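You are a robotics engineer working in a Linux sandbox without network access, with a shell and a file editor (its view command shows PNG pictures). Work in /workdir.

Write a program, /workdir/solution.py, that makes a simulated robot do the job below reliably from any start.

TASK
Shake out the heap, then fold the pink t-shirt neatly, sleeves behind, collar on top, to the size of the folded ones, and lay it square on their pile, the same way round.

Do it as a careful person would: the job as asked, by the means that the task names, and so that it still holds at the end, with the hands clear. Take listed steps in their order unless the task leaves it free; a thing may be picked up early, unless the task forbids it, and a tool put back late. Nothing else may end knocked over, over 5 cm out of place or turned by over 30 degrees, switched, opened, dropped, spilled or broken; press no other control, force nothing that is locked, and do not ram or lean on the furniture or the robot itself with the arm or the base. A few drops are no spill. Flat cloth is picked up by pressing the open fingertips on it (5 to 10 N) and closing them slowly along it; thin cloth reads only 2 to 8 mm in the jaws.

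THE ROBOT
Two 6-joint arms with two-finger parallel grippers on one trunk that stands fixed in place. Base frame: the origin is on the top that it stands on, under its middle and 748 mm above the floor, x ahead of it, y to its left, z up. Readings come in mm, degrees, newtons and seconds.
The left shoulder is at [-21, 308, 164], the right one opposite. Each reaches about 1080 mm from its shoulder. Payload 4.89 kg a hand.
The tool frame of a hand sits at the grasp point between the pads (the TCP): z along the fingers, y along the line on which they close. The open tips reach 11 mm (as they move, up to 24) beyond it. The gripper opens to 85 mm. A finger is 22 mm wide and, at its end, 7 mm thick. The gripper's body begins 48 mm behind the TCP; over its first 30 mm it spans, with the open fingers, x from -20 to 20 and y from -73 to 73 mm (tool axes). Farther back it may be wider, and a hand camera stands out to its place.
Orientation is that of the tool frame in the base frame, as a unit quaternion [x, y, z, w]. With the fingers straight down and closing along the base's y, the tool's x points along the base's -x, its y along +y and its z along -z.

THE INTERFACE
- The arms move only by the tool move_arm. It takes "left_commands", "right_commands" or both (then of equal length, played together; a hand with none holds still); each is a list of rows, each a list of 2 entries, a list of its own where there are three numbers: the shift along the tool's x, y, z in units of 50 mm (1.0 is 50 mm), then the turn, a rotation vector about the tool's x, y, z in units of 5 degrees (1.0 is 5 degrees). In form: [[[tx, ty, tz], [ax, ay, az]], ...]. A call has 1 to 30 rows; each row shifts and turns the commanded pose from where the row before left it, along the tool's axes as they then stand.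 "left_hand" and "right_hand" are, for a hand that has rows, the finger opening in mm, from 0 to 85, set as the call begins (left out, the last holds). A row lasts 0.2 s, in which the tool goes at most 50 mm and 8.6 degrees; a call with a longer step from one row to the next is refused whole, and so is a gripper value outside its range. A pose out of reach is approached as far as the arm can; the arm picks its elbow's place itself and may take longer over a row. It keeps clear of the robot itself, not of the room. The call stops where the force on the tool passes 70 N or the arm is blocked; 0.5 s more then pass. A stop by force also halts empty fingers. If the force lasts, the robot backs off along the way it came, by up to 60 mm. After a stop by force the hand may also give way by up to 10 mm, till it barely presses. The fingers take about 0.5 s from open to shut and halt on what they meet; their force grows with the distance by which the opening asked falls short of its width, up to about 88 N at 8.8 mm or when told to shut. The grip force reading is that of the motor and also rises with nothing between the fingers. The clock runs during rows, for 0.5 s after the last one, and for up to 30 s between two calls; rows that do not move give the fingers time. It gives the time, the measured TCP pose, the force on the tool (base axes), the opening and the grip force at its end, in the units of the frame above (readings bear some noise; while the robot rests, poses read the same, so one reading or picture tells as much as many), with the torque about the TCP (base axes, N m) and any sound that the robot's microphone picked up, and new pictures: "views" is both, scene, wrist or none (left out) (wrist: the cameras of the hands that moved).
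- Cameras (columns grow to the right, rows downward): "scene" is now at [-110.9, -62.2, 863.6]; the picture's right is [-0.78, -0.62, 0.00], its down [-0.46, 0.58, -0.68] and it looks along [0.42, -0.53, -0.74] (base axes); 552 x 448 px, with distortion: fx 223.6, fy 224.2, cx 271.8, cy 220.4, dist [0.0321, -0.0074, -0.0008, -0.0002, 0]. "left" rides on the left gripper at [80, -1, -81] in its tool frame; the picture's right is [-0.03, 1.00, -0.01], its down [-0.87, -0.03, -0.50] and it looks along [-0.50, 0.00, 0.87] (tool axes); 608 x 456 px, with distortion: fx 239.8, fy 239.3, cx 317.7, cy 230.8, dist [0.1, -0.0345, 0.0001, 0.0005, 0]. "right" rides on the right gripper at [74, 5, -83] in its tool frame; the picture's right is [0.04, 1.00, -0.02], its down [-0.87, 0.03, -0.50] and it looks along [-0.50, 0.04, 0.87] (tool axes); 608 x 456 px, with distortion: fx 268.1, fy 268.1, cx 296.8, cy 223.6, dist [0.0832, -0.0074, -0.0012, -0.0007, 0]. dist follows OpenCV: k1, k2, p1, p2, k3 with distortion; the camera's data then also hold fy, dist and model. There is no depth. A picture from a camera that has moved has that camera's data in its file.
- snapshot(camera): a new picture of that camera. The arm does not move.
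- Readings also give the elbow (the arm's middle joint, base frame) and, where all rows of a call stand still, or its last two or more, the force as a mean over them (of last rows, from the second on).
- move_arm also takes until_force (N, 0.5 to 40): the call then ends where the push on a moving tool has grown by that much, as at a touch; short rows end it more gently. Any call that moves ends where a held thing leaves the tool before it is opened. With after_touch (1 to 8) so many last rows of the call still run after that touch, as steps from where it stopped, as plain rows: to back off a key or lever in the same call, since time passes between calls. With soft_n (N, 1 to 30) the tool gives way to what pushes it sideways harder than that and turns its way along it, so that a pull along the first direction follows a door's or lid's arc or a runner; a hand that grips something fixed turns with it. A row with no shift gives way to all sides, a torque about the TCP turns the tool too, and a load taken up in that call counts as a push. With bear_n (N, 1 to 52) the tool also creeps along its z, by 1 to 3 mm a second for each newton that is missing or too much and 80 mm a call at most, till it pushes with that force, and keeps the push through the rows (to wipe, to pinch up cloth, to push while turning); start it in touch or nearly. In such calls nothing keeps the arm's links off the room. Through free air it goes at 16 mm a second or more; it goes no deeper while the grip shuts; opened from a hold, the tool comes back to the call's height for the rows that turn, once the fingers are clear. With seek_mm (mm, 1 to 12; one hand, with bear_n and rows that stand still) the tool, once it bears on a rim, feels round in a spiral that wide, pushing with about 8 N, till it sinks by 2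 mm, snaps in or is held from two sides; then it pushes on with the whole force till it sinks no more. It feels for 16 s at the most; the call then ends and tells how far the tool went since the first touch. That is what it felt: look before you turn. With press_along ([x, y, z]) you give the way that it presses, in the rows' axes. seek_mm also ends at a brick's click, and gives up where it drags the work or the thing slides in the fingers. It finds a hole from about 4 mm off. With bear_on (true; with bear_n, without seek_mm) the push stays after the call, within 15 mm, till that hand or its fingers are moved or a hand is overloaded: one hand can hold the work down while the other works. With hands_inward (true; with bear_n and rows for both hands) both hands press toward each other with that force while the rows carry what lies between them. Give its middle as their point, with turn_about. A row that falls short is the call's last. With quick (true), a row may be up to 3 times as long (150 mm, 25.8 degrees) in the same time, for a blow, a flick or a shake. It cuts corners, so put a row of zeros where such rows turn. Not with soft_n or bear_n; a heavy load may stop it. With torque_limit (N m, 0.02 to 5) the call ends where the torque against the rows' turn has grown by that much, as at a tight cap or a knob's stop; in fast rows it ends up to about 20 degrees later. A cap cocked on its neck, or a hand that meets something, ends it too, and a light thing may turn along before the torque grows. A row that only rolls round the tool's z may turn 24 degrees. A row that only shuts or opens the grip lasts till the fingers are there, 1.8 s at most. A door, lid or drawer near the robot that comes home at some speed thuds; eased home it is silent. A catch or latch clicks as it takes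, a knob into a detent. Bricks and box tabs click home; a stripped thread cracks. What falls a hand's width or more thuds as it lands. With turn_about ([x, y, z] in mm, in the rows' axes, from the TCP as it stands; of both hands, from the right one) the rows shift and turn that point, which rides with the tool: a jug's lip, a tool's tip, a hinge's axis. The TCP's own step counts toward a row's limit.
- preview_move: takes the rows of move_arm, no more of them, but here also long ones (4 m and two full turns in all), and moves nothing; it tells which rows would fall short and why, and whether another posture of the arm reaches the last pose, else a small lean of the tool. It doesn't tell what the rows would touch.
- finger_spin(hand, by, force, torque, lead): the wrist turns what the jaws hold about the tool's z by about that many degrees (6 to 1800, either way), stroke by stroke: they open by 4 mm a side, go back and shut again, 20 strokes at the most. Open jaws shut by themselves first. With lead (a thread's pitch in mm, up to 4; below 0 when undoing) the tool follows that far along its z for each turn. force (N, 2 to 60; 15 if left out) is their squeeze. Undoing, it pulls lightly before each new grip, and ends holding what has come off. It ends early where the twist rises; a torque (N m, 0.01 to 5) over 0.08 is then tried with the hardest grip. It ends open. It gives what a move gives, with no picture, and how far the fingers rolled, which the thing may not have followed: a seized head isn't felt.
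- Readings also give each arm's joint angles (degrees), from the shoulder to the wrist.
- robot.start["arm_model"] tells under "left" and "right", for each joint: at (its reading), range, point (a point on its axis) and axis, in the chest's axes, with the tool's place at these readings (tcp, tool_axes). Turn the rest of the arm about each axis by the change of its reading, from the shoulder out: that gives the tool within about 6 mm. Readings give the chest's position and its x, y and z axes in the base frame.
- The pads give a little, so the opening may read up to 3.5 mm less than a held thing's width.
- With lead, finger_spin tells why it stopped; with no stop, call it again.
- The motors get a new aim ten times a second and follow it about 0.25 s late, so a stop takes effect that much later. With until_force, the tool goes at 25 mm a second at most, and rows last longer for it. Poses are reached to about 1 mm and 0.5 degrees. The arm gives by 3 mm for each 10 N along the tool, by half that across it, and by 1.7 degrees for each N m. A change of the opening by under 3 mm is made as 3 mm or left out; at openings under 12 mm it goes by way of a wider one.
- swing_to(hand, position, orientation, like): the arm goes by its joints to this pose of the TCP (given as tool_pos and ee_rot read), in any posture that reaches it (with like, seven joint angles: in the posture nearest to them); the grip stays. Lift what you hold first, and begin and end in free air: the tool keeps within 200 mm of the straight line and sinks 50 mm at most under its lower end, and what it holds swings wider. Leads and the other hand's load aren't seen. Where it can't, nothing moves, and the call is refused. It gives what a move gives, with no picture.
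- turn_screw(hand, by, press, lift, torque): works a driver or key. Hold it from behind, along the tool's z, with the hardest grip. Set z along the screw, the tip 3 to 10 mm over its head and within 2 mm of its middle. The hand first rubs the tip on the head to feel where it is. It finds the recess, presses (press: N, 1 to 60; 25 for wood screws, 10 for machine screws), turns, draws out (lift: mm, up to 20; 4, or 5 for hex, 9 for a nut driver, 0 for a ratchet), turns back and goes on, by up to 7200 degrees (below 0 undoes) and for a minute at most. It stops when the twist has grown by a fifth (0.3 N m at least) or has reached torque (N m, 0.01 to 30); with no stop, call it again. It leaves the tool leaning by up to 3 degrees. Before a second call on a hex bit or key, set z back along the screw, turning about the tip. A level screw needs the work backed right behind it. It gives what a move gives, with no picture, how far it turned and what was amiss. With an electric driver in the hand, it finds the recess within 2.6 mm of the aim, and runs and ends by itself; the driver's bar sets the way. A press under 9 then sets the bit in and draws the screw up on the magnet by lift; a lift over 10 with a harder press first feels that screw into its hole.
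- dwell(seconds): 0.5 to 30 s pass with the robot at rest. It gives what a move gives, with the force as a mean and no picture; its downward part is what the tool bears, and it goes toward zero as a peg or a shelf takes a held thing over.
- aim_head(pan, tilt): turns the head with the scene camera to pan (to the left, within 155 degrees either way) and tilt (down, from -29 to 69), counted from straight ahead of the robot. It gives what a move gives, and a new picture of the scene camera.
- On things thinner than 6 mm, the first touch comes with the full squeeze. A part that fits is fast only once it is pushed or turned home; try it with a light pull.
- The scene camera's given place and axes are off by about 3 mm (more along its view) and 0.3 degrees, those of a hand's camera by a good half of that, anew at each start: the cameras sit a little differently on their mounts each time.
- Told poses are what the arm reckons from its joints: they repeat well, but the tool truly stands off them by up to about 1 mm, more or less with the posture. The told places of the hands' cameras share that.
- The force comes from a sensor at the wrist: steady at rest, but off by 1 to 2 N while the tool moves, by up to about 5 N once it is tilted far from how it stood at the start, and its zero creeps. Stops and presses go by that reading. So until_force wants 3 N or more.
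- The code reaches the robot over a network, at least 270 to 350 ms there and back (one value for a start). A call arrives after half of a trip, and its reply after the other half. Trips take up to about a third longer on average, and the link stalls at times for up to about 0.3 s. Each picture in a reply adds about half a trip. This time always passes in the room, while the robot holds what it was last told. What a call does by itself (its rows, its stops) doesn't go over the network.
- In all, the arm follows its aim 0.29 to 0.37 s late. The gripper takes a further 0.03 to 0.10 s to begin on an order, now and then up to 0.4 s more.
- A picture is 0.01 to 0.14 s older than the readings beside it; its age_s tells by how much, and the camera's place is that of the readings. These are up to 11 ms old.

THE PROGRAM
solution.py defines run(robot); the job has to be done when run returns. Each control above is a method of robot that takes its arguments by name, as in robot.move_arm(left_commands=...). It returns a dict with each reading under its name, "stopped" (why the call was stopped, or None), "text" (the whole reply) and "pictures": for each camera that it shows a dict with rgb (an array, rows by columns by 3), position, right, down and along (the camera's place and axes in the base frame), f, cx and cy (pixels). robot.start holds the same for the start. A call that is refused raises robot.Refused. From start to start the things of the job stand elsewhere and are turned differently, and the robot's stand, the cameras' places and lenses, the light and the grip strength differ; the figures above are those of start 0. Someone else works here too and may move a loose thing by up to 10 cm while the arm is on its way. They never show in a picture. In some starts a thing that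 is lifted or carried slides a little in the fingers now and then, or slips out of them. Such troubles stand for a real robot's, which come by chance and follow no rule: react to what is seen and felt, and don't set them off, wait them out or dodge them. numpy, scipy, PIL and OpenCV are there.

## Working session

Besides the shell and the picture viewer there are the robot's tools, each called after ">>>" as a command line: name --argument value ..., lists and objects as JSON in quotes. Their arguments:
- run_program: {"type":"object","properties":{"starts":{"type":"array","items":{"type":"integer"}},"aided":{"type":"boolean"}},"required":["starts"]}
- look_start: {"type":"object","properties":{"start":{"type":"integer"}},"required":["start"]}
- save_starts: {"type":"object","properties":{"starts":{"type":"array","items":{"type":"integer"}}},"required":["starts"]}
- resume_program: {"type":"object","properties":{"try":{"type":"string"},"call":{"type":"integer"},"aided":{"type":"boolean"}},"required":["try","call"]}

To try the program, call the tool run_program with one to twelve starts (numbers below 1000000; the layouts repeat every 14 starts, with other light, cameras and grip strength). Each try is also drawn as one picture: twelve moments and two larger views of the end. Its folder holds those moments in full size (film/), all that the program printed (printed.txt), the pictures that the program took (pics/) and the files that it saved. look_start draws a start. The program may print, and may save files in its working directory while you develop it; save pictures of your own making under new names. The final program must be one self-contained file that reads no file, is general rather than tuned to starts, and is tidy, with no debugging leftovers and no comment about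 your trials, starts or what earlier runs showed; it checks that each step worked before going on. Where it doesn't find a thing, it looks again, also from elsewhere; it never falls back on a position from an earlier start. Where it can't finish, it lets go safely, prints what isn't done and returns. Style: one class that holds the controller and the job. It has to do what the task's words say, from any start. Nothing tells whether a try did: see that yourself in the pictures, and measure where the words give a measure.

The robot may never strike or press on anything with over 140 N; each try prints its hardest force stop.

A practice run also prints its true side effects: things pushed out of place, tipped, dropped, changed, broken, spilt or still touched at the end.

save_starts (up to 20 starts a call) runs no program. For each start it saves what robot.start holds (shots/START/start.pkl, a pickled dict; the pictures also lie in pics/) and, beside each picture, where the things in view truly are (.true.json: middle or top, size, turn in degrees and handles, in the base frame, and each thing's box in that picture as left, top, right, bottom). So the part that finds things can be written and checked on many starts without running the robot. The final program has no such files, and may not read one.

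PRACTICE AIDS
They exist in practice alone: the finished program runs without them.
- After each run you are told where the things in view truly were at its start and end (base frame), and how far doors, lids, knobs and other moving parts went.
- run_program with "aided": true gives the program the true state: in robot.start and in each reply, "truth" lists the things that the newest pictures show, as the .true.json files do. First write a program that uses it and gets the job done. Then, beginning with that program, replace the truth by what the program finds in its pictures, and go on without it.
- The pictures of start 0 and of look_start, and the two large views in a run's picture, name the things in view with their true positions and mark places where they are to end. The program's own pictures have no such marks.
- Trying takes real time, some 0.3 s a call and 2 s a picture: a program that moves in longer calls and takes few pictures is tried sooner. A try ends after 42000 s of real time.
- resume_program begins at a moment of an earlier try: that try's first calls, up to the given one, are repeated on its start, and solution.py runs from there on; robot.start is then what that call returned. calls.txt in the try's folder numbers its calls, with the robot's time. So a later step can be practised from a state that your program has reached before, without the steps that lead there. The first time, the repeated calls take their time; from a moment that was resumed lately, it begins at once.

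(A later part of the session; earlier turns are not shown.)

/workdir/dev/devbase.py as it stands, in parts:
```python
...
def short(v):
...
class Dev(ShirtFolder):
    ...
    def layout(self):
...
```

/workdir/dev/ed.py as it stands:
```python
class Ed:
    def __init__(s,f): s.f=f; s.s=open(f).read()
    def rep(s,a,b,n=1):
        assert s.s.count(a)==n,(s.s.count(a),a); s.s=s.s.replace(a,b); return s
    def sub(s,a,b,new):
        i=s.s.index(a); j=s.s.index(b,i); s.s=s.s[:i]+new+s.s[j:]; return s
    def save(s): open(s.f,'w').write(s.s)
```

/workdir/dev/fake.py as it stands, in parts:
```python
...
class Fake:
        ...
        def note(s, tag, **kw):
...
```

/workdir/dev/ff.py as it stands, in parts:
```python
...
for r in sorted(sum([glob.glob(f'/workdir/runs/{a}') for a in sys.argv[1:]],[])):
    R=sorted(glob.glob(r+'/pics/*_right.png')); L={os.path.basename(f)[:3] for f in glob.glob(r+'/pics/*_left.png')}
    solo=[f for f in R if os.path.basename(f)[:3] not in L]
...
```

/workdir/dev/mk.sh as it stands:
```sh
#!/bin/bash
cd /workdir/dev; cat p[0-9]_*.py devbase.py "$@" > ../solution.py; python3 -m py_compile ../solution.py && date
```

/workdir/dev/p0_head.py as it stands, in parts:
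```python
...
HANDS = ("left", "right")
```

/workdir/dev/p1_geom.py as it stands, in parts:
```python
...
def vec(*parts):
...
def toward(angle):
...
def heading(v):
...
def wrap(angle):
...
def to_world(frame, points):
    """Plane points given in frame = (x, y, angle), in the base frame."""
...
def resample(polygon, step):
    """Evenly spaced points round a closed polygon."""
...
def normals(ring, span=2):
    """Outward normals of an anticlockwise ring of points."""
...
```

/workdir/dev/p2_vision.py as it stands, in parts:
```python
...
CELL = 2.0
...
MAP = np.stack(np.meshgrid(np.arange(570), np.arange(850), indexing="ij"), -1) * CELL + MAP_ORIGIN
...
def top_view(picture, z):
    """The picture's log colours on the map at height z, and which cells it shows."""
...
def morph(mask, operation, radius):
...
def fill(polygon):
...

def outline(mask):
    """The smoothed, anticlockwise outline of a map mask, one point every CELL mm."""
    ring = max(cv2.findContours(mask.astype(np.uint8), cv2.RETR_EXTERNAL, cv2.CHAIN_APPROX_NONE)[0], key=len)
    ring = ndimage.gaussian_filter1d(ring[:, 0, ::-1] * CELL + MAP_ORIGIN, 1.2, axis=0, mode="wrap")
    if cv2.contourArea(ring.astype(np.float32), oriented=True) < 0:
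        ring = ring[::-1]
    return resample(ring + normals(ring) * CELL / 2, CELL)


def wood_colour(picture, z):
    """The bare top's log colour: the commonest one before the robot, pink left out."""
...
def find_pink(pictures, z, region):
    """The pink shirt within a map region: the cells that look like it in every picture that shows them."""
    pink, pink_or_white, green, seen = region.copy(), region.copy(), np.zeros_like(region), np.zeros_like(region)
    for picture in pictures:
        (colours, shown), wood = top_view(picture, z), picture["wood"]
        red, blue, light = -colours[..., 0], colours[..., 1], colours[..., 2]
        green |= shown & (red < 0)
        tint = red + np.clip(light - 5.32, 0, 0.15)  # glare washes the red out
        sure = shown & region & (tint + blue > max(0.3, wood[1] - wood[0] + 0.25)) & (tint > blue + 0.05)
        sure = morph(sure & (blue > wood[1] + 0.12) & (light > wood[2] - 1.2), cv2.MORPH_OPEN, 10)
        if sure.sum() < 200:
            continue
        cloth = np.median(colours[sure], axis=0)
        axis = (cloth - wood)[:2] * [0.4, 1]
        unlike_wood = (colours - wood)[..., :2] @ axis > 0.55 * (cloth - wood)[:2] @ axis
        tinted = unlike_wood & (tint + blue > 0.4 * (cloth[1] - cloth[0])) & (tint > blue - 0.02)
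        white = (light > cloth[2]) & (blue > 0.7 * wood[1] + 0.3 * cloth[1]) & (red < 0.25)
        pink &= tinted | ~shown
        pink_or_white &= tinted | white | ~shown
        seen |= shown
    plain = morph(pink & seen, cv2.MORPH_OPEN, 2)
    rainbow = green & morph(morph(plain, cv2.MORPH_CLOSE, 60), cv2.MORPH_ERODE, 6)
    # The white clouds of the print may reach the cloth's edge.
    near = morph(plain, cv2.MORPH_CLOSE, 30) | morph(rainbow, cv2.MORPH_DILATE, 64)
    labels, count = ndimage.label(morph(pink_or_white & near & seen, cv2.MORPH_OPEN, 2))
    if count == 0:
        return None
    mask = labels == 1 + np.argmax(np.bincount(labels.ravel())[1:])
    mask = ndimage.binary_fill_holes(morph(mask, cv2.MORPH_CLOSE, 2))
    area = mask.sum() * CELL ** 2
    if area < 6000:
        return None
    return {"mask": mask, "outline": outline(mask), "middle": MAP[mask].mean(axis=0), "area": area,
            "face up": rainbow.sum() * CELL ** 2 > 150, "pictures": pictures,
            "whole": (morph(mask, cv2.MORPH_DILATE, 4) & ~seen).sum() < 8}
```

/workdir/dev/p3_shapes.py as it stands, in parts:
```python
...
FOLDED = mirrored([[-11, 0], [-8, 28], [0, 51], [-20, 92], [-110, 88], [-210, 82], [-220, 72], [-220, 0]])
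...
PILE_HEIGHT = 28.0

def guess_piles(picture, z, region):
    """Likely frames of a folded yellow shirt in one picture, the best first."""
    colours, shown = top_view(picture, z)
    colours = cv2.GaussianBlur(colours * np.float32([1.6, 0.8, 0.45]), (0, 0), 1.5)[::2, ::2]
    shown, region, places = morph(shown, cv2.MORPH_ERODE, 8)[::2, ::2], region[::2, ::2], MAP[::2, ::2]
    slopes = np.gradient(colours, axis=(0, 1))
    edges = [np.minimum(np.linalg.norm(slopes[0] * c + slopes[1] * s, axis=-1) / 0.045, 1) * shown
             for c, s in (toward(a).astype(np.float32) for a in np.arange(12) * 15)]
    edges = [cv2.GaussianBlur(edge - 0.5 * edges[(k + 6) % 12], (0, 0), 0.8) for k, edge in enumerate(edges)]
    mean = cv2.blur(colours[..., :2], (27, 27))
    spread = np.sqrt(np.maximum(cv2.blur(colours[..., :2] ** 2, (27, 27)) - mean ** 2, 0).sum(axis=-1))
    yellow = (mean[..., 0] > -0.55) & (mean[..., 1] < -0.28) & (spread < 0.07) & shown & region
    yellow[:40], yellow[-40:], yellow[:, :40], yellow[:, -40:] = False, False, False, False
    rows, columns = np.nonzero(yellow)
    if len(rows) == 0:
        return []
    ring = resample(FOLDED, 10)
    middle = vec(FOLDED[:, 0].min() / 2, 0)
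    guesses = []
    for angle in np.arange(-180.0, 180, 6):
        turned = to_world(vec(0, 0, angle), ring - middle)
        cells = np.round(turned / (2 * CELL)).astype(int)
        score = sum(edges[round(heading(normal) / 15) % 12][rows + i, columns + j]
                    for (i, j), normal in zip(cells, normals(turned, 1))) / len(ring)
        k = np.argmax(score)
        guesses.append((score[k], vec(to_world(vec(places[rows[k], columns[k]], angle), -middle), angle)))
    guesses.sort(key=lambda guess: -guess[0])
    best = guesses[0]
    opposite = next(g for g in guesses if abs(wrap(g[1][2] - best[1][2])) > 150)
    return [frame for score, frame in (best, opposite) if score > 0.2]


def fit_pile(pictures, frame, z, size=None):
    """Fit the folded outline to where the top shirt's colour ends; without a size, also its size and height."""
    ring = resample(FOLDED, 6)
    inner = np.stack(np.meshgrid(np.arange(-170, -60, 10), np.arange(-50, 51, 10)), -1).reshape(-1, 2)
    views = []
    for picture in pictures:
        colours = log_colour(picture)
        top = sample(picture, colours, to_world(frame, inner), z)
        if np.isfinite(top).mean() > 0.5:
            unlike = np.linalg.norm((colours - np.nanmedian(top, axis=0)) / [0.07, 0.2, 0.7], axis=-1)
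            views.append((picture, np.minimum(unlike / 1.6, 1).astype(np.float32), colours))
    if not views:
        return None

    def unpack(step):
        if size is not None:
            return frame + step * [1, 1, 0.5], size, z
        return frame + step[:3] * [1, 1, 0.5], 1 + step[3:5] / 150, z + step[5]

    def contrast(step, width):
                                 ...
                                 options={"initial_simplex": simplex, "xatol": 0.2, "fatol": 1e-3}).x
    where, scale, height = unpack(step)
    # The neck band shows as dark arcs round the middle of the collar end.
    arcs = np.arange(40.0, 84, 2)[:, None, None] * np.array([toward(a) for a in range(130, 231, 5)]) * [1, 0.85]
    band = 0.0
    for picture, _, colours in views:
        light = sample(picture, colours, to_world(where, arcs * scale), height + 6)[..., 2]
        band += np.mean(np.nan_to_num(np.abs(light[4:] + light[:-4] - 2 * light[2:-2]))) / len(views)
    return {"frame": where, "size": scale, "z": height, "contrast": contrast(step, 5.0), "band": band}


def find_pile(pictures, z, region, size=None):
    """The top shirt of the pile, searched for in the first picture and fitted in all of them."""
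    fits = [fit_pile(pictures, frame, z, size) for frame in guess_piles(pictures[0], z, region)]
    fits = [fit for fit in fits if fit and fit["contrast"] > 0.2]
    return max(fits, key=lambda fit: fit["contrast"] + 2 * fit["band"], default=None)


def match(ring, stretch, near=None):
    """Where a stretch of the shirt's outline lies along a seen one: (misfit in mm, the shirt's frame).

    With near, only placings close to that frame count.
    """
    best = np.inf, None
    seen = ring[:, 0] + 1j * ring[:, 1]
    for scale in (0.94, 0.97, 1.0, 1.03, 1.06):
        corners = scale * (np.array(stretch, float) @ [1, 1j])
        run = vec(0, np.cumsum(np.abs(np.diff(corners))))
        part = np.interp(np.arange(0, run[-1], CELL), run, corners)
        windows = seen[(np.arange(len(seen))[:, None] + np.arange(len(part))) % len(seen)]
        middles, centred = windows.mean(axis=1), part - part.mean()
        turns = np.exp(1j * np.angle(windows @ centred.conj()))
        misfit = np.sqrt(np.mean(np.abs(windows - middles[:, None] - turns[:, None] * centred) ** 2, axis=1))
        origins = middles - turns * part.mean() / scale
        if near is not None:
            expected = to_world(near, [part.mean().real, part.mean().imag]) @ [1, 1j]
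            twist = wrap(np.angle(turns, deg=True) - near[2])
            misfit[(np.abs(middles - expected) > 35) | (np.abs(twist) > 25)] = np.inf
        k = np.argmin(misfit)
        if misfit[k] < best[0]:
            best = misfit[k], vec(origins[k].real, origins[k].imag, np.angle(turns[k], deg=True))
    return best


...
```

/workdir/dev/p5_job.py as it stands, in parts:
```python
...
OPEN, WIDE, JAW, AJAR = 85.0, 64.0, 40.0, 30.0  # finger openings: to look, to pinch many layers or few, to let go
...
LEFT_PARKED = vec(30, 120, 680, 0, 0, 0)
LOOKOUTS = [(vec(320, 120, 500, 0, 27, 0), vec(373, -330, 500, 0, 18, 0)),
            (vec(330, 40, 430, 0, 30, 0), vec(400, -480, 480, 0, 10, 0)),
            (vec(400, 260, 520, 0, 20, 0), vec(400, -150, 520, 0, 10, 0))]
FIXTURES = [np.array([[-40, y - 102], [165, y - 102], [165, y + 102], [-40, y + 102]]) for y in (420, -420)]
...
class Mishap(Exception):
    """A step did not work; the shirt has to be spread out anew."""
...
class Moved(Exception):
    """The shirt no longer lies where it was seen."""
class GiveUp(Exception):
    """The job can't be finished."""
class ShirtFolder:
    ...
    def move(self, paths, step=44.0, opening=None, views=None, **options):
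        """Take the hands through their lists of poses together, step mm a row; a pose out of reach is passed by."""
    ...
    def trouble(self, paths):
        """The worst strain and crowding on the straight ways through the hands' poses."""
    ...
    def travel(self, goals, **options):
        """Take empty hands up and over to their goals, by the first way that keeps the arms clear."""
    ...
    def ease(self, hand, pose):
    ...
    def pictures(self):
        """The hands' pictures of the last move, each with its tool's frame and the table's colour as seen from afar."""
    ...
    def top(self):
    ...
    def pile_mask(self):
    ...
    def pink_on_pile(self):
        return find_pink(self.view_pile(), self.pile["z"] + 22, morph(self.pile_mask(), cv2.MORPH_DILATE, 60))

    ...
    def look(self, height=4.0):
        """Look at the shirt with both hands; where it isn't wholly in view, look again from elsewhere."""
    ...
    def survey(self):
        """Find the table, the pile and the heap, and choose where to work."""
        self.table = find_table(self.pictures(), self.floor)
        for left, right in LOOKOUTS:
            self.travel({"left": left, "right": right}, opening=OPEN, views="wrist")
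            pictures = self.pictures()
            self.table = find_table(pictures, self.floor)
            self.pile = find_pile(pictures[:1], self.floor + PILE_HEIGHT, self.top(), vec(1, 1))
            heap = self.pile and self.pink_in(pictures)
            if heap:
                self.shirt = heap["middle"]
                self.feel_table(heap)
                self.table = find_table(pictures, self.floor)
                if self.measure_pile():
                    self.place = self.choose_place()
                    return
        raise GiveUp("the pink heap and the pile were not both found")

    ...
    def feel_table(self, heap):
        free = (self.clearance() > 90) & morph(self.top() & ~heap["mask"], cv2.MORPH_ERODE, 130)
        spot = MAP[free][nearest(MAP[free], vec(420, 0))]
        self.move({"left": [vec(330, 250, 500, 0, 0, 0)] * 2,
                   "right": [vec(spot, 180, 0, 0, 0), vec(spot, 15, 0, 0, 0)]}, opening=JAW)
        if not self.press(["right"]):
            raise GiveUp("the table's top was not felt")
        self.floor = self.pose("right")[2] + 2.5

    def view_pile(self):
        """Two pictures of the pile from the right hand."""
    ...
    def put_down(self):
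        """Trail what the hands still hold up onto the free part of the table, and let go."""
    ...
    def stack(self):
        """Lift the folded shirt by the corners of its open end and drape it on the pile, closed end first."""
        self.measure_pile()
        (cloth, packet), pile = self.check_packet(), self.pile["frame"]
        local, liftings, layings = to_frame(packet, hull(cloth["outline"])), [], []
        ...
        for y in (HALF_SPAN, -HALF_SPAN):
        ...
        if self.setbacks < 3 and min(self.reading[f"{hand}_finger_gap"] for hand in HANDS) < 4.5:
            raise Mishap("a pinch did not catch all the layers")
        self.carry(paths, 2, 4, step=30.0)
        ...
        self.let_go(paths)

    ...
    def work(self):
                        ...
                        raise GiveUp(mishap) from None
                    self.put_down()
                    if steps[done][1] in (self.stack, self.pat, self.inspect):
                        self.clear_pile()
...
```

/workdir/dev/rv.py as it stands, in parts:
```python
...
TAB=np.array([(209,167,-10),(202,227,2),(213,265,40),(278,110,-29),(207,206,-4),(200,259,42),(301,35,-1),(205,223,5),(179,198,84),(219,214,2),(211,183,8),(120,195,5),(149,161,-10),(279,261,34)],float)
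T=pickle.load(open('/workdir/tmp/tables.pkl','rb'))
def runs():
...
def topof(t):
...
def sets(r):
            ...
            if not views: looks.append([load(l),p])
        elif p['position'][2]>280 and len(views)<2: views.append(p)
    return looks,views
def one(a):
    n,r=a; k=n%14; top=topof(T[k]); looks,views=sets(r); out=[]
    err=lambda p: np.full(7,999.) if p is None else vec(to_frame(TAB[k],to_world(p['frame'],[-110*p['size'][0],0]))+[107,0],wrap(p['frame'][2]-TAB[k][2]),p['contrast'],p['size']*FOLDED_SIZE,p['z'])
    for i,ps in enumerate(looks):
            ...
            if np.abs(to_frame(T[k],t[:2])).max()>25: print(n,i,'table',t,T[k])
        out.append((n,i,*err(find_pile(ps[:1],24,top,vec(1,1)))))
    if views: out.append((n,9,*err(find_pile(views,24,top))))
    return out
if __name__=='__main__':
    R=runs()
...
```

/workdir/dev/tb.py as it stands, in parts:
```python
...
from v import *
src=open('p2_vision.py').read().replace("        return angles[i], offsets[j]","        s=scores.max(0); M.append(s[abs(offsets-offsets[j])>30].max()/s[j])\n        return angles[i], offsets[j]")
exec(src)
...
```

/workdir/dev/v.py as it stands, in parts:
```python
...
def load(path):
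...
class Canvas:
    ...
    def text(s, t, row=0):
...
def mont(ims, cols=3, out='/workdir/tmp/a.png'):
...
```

View /workdir/tmp/a.png

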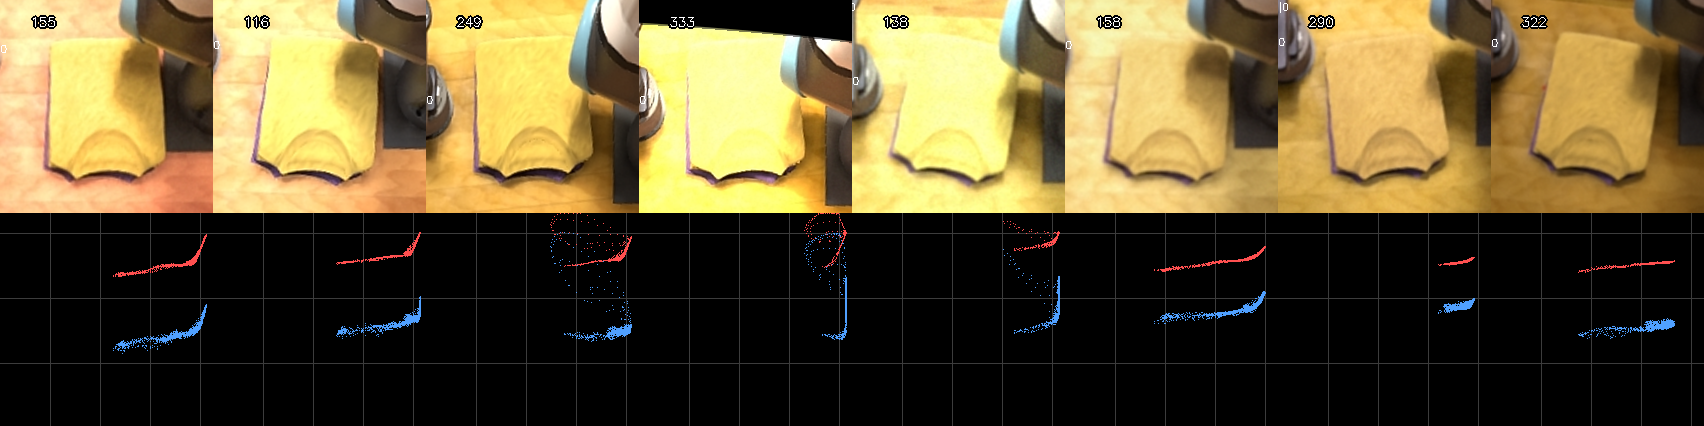

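```bash
cd /workdir/dev; cp p3_shapes.py old/p3_026.txt; python3 - <<'EOF'
from ed import Ed
e=Ed('p3_shapes.py')
e.rep('''(mean[..., 1] < -0.28) & (spread < 0.07) & shown''','''(mean[..., 1] < -0.2) & (spread < 0.22) & shown''')
e.rep('''            unlike = np.linalg.norm((colours - np.nanmedian(top, axis=0)) / [0.07, 0.2, 0.7], axis=-1)
''','''            # Glare and shadow spread the top's colour over a range.
            low, usual, high = np.nanpercentile(top, [15, 50, 85], axis=0)
            unlike = np.linalg.norm((colours - np.clip(colours, low, high)) / [0.06, 0.18, 0.65], axis=-1)
''').rep('low, usual, high = np.nanpercentile(top, [15, 50, 85]','low, high = np.nanpercentile(top, [12, 88]')
e.rep('np.arange(-170, -60, 10), np.arange(-50, 51, 10)','np.arange(-180, -40, 10), np.arange(-60, 61, 10)')
e.save()
EOF
time python3 rv.py
```

```text
95 starts 227 cases; bad: 138/0:-29,227,-163,c0.26 221/2:none 249/2:168,395,-3,c0.36 263/2:212,399,-2,c0.28 322/2:-60,204,-84,c0.32 333/0:63,210,174,c0.34 333/2:201,370,-90,c0.38 290/0:-9,237,-4,c0.38 290/2:64,445,178,c0.29
look 135 mean [-1.13, 0.96, 0.05, 0.54, 220.0, 176.0, 24.0] sd [3.16, 2.32, 0.76, 0.07, 0.0, 0.0, 0.0] lowest contrast [(249, 0.32), (224, 0.35), (158, 0.35), (137, 0.37), (222, 0.4)]
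view 83 mean [-0.4, 0.16, -0.21, 0.67, 214.06, 176.36, 26.78] sd [2.62, 2.23, 0.46, 0.09, 2.43, 1.53, 4.16] lowest contrast [(73, 0.41), (137, 0.45), (112, 0.46), (213, 0.46), (333, 0.47)]
real	1m5.152s
user	2m1.815s
sys	0m4.209s
```

```bash
cd /workdir/dev; grep -n "spread < \|nanpercentile\|guesses" p3_shapes.py; grep -n "FIXTURES" p*.py; grep -n "find_table(self.pictures" p5_job.py; cmp ../solution.py final_026.py && echo final-in-place
```

```text
31:    yellow = (mean[..., 0] > -0.55) & (mean[..., 1] < -0.2) & (spread < 0.22) & shown & region
38:    guesses = []
45:        guesses.append((score[k], vec(to_world(vec(places[rows[k], columns[k]], angle), -middle), angle)))
46:    guesses.sort(key=lambda guess: -guess[0])
47:    best = guesses[0]
48:    opposite = next(g for g in guesses if abs(wrap(g[1][2] - best[1][2])) > 150)
62:            low, high = np.nanpercentile(top, [12, 88], axis=0)
p5_job.py:14:FIXTURES = [np.array([[-40, y - 102], [165, y - 102], [165, y + 102], [-40, y + 102]]) for y in (420, -420)]
p5_job.py:15:FIXTURES.append(np.array([[-170, -55], [50, -55], [80, -25], [80, 25], [50, 55], [-170, 55]]))
p5_job.py:265:        taken = np.any([self.pile_mask()] + [fill(polygon) for polygon in FIXTURES], axis=0)
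247:        self.table = find_table(self.pictures(), self.floor)
final-in-place
```

```bash
cd /workdir/dev; python3 - <<'EOF'
from ed import Ed
fx='''FIXTURES = [np.array([[-40, y - 102], [165, y - 102], [165, y + 102], [-40, y + 102]]) for y in (420, -420)]
FIXTURES.append(np.array([[-170, -55], [50, -55], [80, -25], [80, 25], [50, 55], [-170, 55]]))
'''
e=Ed('p5_job.py'); e.rep(fx,'')
e.rep('''        taken = np.any([self.pile_mask()] + [fill(polygon) for polygon in FIXTURES], axis=0)
''','''        taken = self.pile_mask() | footings()
''').save()
e=Ed('p2_vision.py')
e.rep('''def outline(mask):''','''def footings():
    """The map's cells on which the robot's arms and its mast stand."""
    plate = np.array([[-40, -102], [165, -102], [165, 102], [-40, 102]])
    mast = np.array([[-170, -55], [50, -55], [80, -25], [80, 25], [50, 55], [-170, 55]])
    return fill(plate + [0, 420]) | fill(plate - [0, 420]) | fill(mast)


def outline(mask):''').save()
e=Ed('p3_shapes.py')
e.sub('def guess_piles','def fit_pile','''def guess_piles(picture, z, region):
    """Likely frames of a folded yellow shirt in one picture: at the three best places, both ways round."""
    colours, shown = top_view(picture, z)
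    colours = cv2.GaussianBlur(colours * np.float32([1.6, 0.8, 0.45]), (0, 0), 1.5)[::2, ::2]
    shown = morph(shown, cv2.MORPH_ERODE, 8)[::2, ::2]
    region = (region & ~morph(footings(), cv2.MORPH_DILATE, 60))[::2, ::2]
    slopes = np.gradient(colours, axis=(0, 1))
    edges = [np.minimum(np.linalg.norm(slopes[0] * c + slopes[1] * s, axis=-1) / 0.045, 1) * shown
             for c, s in (toward(a).astype(np.float32) for a in np.arange(12) * 15)]
    edges = [cv2.GaussianBlur(edge - 0.5 * edges[(k + 6) % 12], (0, 0), 0.8) for k, edge in enumerate(edges)]
    mean = cv2.blur(colours[..., :2], (27, 27))
    spread = np.sqrt(np.maximum(cv2.blur(colours[..., :2] ** 2, (27, 27)) - mean ** 2, 0).sum(axis=-1))
    yellow = (mean[..., 0] > -0.6) & (mean[..., 1] < -0.2) & (spread < 0.22) & shown & region
    rows, columns = np.array(np.nonzero(yellow[40:-40, 40:-40])) + 40
    if len(rows) == 0:
        return []
    places, angles = MAP[2 * rows, 2 * columns], np.arange(-180.0, 180, 6)
    ring, middle, scores = resample(FOLDED, 10), vec(FOLDED[:, 0].min() / 2, 0), []
    for angle in angles:
        turned = to_world(vec(0, 0, angle), ring - middle)
        cells = np.round(turned / (2 * CELL)).astype(int)
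        scores.append(sum(edges[round(heading(normal) / 15) % 12][rows + i, columns + j]
                          for (i, j), normal in zip(cells, normals(turned, 1))) / len(ring))
    scores, guesses = np.array(scores), []
    while len(guesses) < 6 and scores.max() > 0.2:
        ahead = np.abs(wrap(angles - angles[np.argmax(scores.max(axis=1))]))[:, None]
        for way_round in (ahead > 150, ahead < 30):
            turn, k = np.unravel_index(np.argmax(scores * way_round), scores.shape)
            guesses.append((scores[turn, k], vec(to_world(vec(places[k], angles[turn]), -middle), angles[turn])))
        scores[:, np.linalg.norm(places - places[k], axis=1) < 90] = 0
    return guesses


''')
e.sub('def find_pile','def match','''def find_pile(pictures, z, region, size=None):
    """The top shirt of the pile, searched for in the first picture and fitted in all of them."""
    fits = [(edges, fit_pile(pictures, frame, z, size)) for edges, frame in guess_piles(pictures[0], z, region)]
    fits = [dict(fit, score=edges + fit["contrast"] + 2 * fit["band"], edges=edges) for edges, fit in fits if fit]
    global FITS; FITS = fits
    return max((fit for fit in fits if fit["score"] > 0.5), key=lambda fit: fit["score"], default=None)


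''').save()
e=Ed('rv.py')
e.rep("def one(a):","""def margins(n,i,k):
    import v
    F=v.FITS; mid=lambda f:to_world(f,[-108,0])
    d=[(np.linalg.norm(mid(f['frame'])-mid(TAB[k])),abs(wrap(f['frame'][2]-TAB[k][2]))) for f in F]
    g=lambda c: max([(f['score'],f['edges'],f['contrast'],f['band']) for f,x in zip(F,d) if c(x)],default=(0,0,0,0))
    with open('/workdir/tmp/marg.txt','a') as o: print(n,i,*g(lambda x:x[0]<25 and x[1]<15),*g(lambda x:x[0]<60 and x[1]>=15),*g(lambda x:x[0]>=60),file=o)
def one(a):""")
e.rep("vec(1,1)))))\n","vec(1,1))))); margins(n,i,k)\n").rep("find_pile(views,24,top))))","find_pile(views,24,top)))); margins(n,9,k)").save()
EOF
cat > mg.py <<'EOF'
import numpy as np
np.set_printoptions(precision=2,suppress=True,linewidth=170)
A=np.loadtxt('/workdir/tmp/marg.txt')
for nm,m in (('look0/1',A[:,1]<2),('look2',A[:,1]==2),('view',A[:,1]==9)):
    B=A[m]; print(nm,'true min',np.sort(B[:,2])[:5],'false max',np.sort(B[:,10])[-5:],'margin flip',np.sort(B[:,2]-B[:,6])[:5],'margin false',np.sort(B[:,2]-B[:,10])[:5]); print('   means',B[:,2:].mean(0))
EOF
rm -f ../tmp/marg.txt; time python3 rv.py; python3 mg.py
```

```text
95 starts 227 cases; bad: 221/2:150,395,-2,c0.17 249/2:168,395,-3,c0.36 263/2:212,399,-2,c0.28 322/2:26,-1,2,c0.19 333/0:211,384,-176,c0.29 333/2:201,370,-90,c0.38 290/2:64,445,178,c0.29
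look 137 mean [-1.19, 0.97, 0.05, 0.54, 220.0, 176.0, 24.0] sd [3.18, 2.31, 0.75, 0.08, 0.0, 0.0, 0.0] lowest contrast [(138, 0.29), (249, 0.32), (224, 0.35), (158, 0.35), (137, 0.37)]
view 83 mean [-0.4, 0.16, -0.21, 0.67, 214.06, 176.36, 26.78] sd [2.62, 2.23, 0.46, 0.09, 2.43, 1.53, 4.16] lowest contrast [(73, 0.41), (137, 0.45), (112, 0.46), (213, 0.46), (333, 0.47)]
look0/1 true min [0.83 0.9  1.   1.02 1.06] false max [0.91 0.96 0.96 0.97 0.97] margin flip [0.05 0.12 0.13 0.14 0.14] margin false [-0.02  0.12  0.14  0.27  0.27]
   means [1.35 0.72 0.54 0.04 1.09 0.65 0.41 0.01 0.74 0.45 0.25 0.02]
look2 true min [0. 0. 0. 0. 0.] false max [0.85 0.88 0.95 0.96 0.97] margin flip [-0.7  0.   0.   0.   0. ] margin false [-0.97 -0.96 -0.79 -0.71 -0.63]
   means [0.95 0.51 0.37 0.04 0.76 0.44 0.27 0.02 0.7  0.44 0.22 0.02]
view true min [1.14 1.19 1.19 1.22 1.28] false max [0.84 0.86 0.9  0.9  0.91] margin flip [0.23 0.25 0.26 0.29 0.29] margin false [0.46 0.48 0.5  0.5  0.5 ]
   means [1.51 0.72 0.67 0.06 1.14 0.64 0.47 0.02 0.68 0.4  0.23 0.02]
real	1m22.883s
user	2m36.636s
sys	0m5.459s
```

```bash
cd /workdir/dev; python3 - <<'EOF'
from ed import Ed
e=Ed('p3_shapes.py')
e.sub('def find_pile','def match','''def find_pile(pictures, z, region, size=None):
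    """The top shirt of the pile, searched for in the first picture and fitted in all of them."""
    best_score, best = 1.0, None
    for edges, frame in guess_piles(pictures[0], z, region):
        fit = fit_pile(pictures, frame, z, size)
        if fit and edges + fit["score"] > best_score:
            best_score, best = edges + fit["score"], fit
    return best


''')
e.rep('"contrast": contrast(step, 5.0), "band": band}','"score": contrast(step, 5.0) + 2 * band}')
e.rep('"""Likely frames of a folded yellow shirt in one picture: at the three best places, both ways round."""','"""Scores and frames of a folded yellow shirt by a picture\'s edges: at the three best places, both ways round."""')
e.save()
e=Ed('rv.py'); e.rep("p['contrast']","p['score']").rep("; margins(n,i,k)","").rep("; margins(n,9,k)","").save()
e=Ed('p5_job.py')
e.rep('''            self.pile = find_pile(pictures[:1], self.floor + PILE_HEIGHT, self.top(), vec(1, 1))
''','''            self.pile = find_pile(pictures[:1], self.floor + PILE_HEIGHT, self.top(), vec(1, 1))
            if self.pile is None:
                # The left arm may hide or shade it.
                self.travel({"left": LEFT_PARKED})
                self.travel({"right": self.ease("right", vec(280, left[1], 330, 0, 30, 0))}, views="wrist")
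                self.pile = find_pile(self.pictures(), self.floor + PILE_HEIGHT, self.top(), vec(1, 1))
''')
e.rep('''        self.move({"left": [vec(330, 250, 500, 0, 0, 0)] * 2,
                   "right": [vec(spot, 180, 0, 0, 0), vec(spot, 15, 0, 0, 0)]}, opening=JAW)
''','''        self.travel({"left": LEFT_PARKED, "right": vec(spot, 120, 0, 0, 0)}, opening=JAW)
        self.move({"right": [vec(spot, 15, 0, 0, 0)]})
''')
e.save()
e=Ed('p2_vision.py')
e.rep("green |= shown & (red < 0)","green |= shown & (red < min(-0.03, -wood[0] - 0.15))")
e.rep("& (tint > blue + 0.05)","& (tint > blue - 0.12)")
e.rep('''        tinted = unlike_wood & (tint + blue > 0.4 * (cloth[1] - cloth[0])) & (tint > blue - 0.02)
''','''        purple = blue - tint > max(0.02, cloth[0] + cloth[1] + 0.3)
        tinted = unlike_wood & (tint + blue > 0.4 * (cloth[1] - cloth[0])) & ~purple
''').save()
EOF
cat > rp.py <<'EOF'
"""regression of find_pink: old against new, also under colour casts"""
from rv import *
import v, final_026 as old
src=open('p2_vision.py').read().replace('"face up":','"rainbow": rainbow.sum()*4, "face up":'); G=dict(v.__dict__); exec(src,G); new=G['find_pink']
def cast(p,g):
    q=dict(p,rgb=np.clip(p['rgb']*np.exp(g),0,255).astype(np.uint8)); q['wood']=wood_colour(q,-4); return q
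def one(a):
    n,r=a; k=n%14; reg=topof(T[k])&~morph(fill(to_world(TAB[k],FOLDED)),cv2.MORPH_DILATE,18); out=[]
    for f in sorted(glob.glob(r+'/pics/*_left.png'))[1:]:
        if not os.path.exists(f.replace('_left','_right')): continue
        j=json.load(open(f[:-3]+'json'))
        if not (500<j['position'][2]<560 and abs(j['right'][0])>0.9 or f.endswith('001_left.png')): continue
        ps=[load(f),load(f.replace('_left','_right'))]
        if abs(ps[0]['position'][2]-ps[1]['position'][2])>40: continue
        for p in ps: p['wood']=wood_colour(p,-4)
        a,b=old.find_pink(ps,0,reg),new(ps,0,reg)
        if a is None and b is None: continue
        A=lambda c: c['area'] if c else 0
        out.append((n,int(f[-12:-9]),A(a),A(b),a['face up'] if a else -1,b['rainbow'] if b else -1))
        if len(out)>11: break
    return out
if __name__=='__main__':
    R=runs()
    if sys.argv[1:]: R={int(n):R[int(n)] for n in sys.argv[1:]}
    A=np.array(sum(Pool(2).map(one,list(R.items())),[])).astype(int); np.save('../tmp/rp.npy',A)
    print(len(A),'area changed',A[np.abs(A[:,2]-A[:,3])>0.01*A[:,2]].tolist())
    print('face changed',A[A[:,4]!=(A[:,5]>150)].tolist())
    print('rainbow areas',np.sort(A[A[:,5]>0,5])[:30])
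    H=A[A[:,1]==1]; print('heap',H[np.argsort(H[:,3])][[0,1,2,3,-4,-3,-2,-1]][:,[0,3]].tolist())
EOF
time python3 rp.py
```

```text
766 area changed []
face changed [[55, 156, 58092, 58092, 1, 76], [112, 139, 55952, 55952, 1, 100], [180, 14, 28496, 28492, 1, 32]]
rainbow areas [  32   48   52   76  100  352  908  912  980 1016 1032 1100 1132 1136 1164 1176 1184 1192 1196 1272 1280 1280 1284 1288 1288 1356 1396 1432 1472 1484]
heap [[126, 26848], [220, 26868], [224, 26872], [290, 26956], [147, 29744], [324, 29832], [114, 29980], [310, 30228]]
real	3m16.380s
user	5m16.339s
sys	1m5.656s
```

```bash
cd /workdir/dev; grep -n "Moved\|moves\|self.setbacks" p5_job.py; python3 - <<'EOF'
from rv import *
ims=[]
for n in (160,165,172,180):
    r=f'/workdir/runs/027_start{n}'; L=[]
    for f in sorted(glob.glob(r+'/pics/*_left.png'))[2:]:
        j=json.load(open(f[:-3]+'json'))
        if j['position'][2]>450: L.append([load(f),load(f.replace('_left','_right'))])
    reg=topof(T[n%14])&~morph(fill(to_world(TAB[n%14],FOLDED)),cv2.MORPH_DILATE,18)
    for ps in L[-5:-1]:
        c=find_pink(ps,0,reg); m=c['middle']; big=c['area']>55000; s=260 if big else 150
        ims.append(Canvas(ps,0 if big else 18,x=(m[0]-s,m[0]+s),y=(m[1]-s,m[1]+s),mm=s/150,grid=2000).text(str(n)))
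mont(ims,4)
EOF
```

```text
24:class Moved(Exception):
44:        self.setbacks = 0
342:            raise Moved()
603:        if self.setbacks < 3 and min(self.reading[f"{hand}_finger_gap"] for hand in HANDS) < 4.5:
654:        done = moves = 0
661:                except Moved:
662:                    moves += 1
663:                    if moves > 12:
667:                    self.setbacks += 1
668:                    if self.setbacks > 5:
```

View /workdir/tmp/a.png

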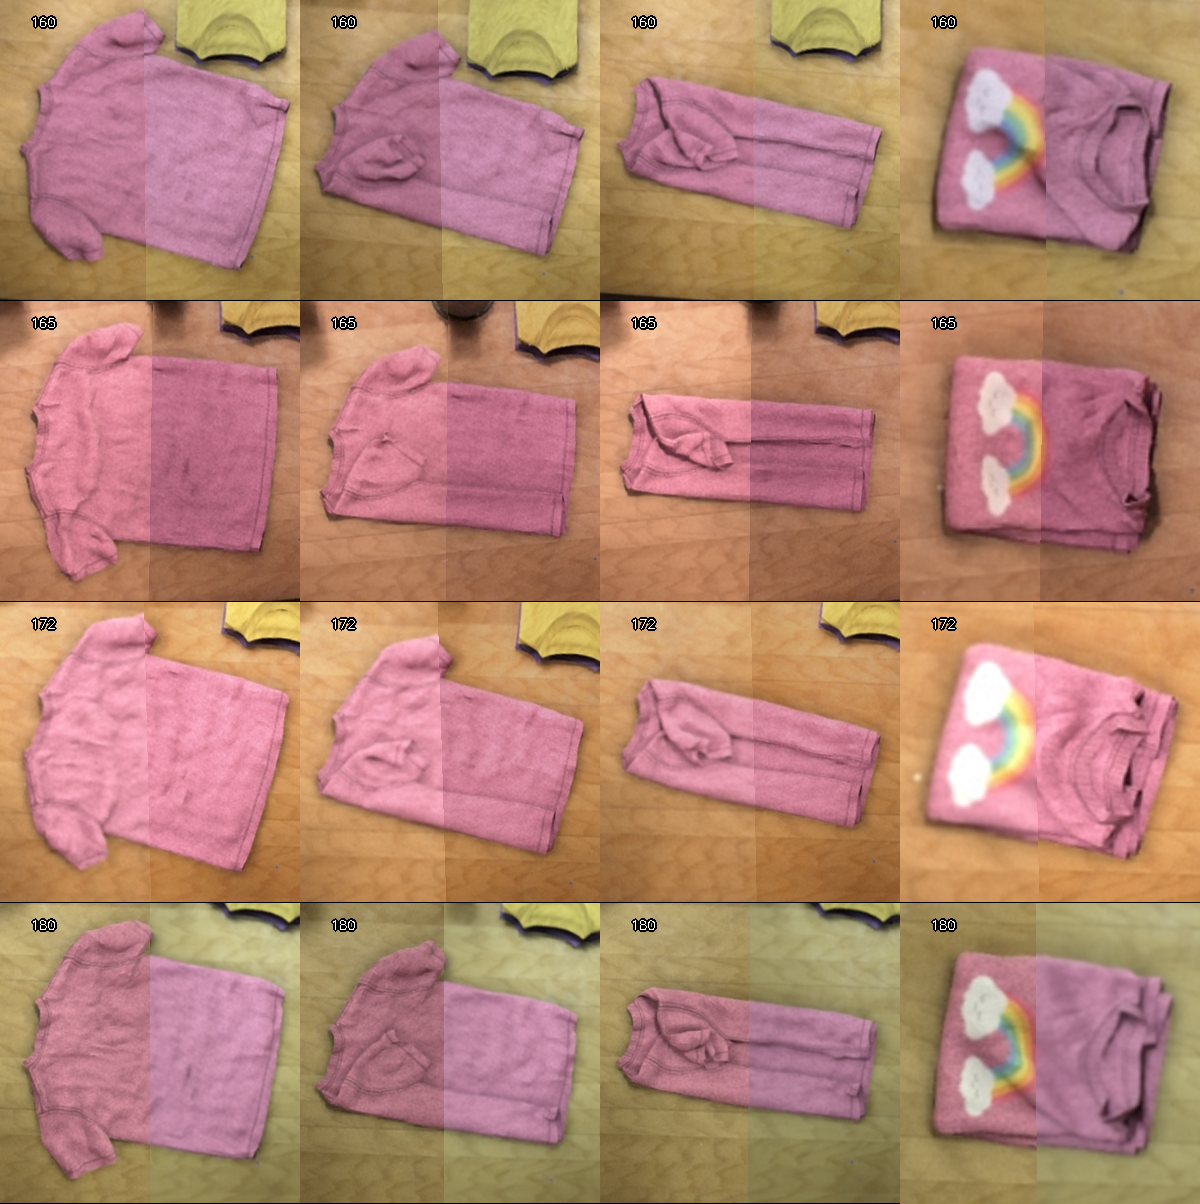

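```bash
cd /workdir/dev; python3 - <<'EOF'
from ed import Ed
e=Ed('p5_job.py')
e.rep('''class Moved(Exception):
    """The shirt no longer lies where it was seen."""''','''class Retry(Exception):
    """Nothing is spoilt, but the step has to begin again with a fresh look."""''')
e.rep('''        self.setbacks = 0
''','''        self.retries = 0
''')
e.rep('raise Moved()','raise Retry("the shirt no longer lay where it was seen")')
e.rep('''        if self.setbacks < 3 and min(''','''        if self.retries < 3 and min(''')
e.rep('''            raise Mishap("a pinch did not catch all the layers")''','''            self.put_down()
            raise Retry("a pinch did not catch all the layers")''')
e.rep('done = moves = 0','done = setbacks = 0')
e.rep('''                except Moved:
                    moves += 1
                    if moves > 12:
                        raise GiveUp("the shirt keeps being moved") from None''','''                except Retry as reason:
                    self.retries += 1
                    if self.retries > 12:
                        raise GiveUp(reason) from None''')
e.rep('self.setbacks += 1','setbacks += 1').rep('self.setbacks > 5','setbacks > 5').save()
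EOF
cat > x17.py <<'EOF'
_find_pile = find_pile
class Test(Dev):
    forced = False
    def send(self, **order):
        if time.time() - self.t0 > 9000: raise RuntimeError("out of time")
        Dev.send(self, **order)
    def pinch(self, paths, cloth, jaw=JAW):
        Dev.pinch(self, paths, cloth, jaw)
        if jaw == WIDE and not self.forced and self.layout() in (0, 6, 7, 10):
            self.forced = True; self.note("FORCED thin"); self.reading = dict(self.reading, left_finger_gap=4.0)
CALLS = []
def find_pile(pictures, z, region, size=None):
    fit = _find_pile(pictures, z, region, size); CALLS.append(1)
    say("PILE", short(fit))
    if len(CALLS) == 1 and fit and not -8 < fit["frame"][2] < 6:
        say("FORCED none"); return None
    return fit
def run(robot):
    j = Test(robot)
    try:
        j.work()
    except Exception:
        say(traceback.format_exc())
EOF
cat dryall.sh; cat dry3.py | cut -c1-200 | head -60
```

```text
#!/bin/bash
cd /workdir/dev; export OMP_NUM_THREADS=1; (python3 dry.py 0 1 2 3 4 5 6 > /workdir/tmp/o1 2>&1 &  python3 dry.py 7 8 9 10 11 12 13 > /workdir/tmp/o2 2>&1; wait); bash dsum.sh
from fake import *
P.update(span=68, tilt=35, carry=28, over=0)
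for k in map(int, sys.argv[1:]):
    j, heap = job(k); print('start', k, j.pile['frame'], j.table)
    j.pink_in = lambda *a: heap; j.pictures = lambda: []
    frame = j.choose_place()
    j.look(to_world(frame, [-300, 0]))
    try: j.stack(vec(to_world(frame, [-210, 0]), frame[2] + 180), 210)
    except Mishap as e: print(e)
```

```bash
cd /workdir/dev; cat > dry4.py <<'EOF'
"""clearances of the survey's moves in all layouts"""
from rv import *
class J(ShirtFolder):
    def pose(s,h): return s.P[h].copy()
    def move(s,paths,**o):
        s.log.append(int(s.trouble({h:[s.P[h]]+list(p) for h,p in paths.items()})))
        for h,p in paths.items(): s.P[h]=np.array(p[-1])
    def press(s,h): s.P['right'][2]=-6.5; return True
    def pictures(s): return []
import types
for k in range(14):
    st=pickle.load(open(f'/workdir/shots/{210+k}/start.pkl','rb')); out=[]
    c=[t for t in json.load(open(f'/workdir/shots/{210+k}/pics/000_scene.true.json'))['things']+json.load(open(f'/workdir/shots/{210+k}/pics/000_right.true.json'))['things'] if 'pink' in t['name']][0]['centre']
    heap={'mask':np.linalg.norm(MAP-c[:2],axis=-1)<105}
    for i,(l,r) in enumerate(LOOKOUTS):
        for fb in (0,1,2):
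            j=J(types.SimpleNamespace(start=st)); j.P=dict(left=l,right=r); j.log=[]; j.table=T[k]; j.pile=dict(frame=TAB[k],size=vec(1,1),z=24)
            if fb: j.travel({"left": LEFT_PARKED}); j.travel({"right": j.ease("right", vec(280, l[1], 330, 0, 30, 0))})
            if fb==2: j.travel(dict(zip(HANDS,LOOKOUTS[(i+1)%3])))
            else: j.feel_table(heap); j.view_pile(); j.travel(dict(zip(HANDS,LOOKOUTS[(i+1)%3])))
            out.append(max(j.log))
    print(k,out)
EOF
python3 dry4.py
```

```text
0 [0, 0, 0, 0, 0, 0, 0, 0, 0]
1 [0, 0, 0, 0, 0, 0, 0, 0, 0]
2 [0, 0, 0, 0, 0, 0, 0, 0, 0]
3 [0, 0, 0, 0, 0, 0, 0, 0, 0]
4 [0, 0, 0, 0, 0, 0, 0, 0, 0]
5 [0, 0, 0, 0, 0, 0, 0, 0, 0]
6 [0, 0, 0, 0, 0, 0, 0, 0, 0]
7 [0, 0, 0, 0, 0, 0, 0, 0, 0]
8 [0, 0, 0, 0, 0, 0, 0, 0, 0]
9 [0, 0, 0, 0, 0, 0, 0, 0, 0]
10 [0, 0, 0, 0, 0, 0, 0, 0, 0]
11 [0, 0, 0, 0, 0, 0, 0, 0, 0]
12 [0, 0, 0, 0, 0, 0, 0, 0, 0]
13 [0, 0, 0, 0, 0, 0, 0, 0, 0]
```

```bash
cd /workdir/dev; ./mk.sh x17.py
```

```text
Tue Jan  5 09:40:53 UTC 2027
```

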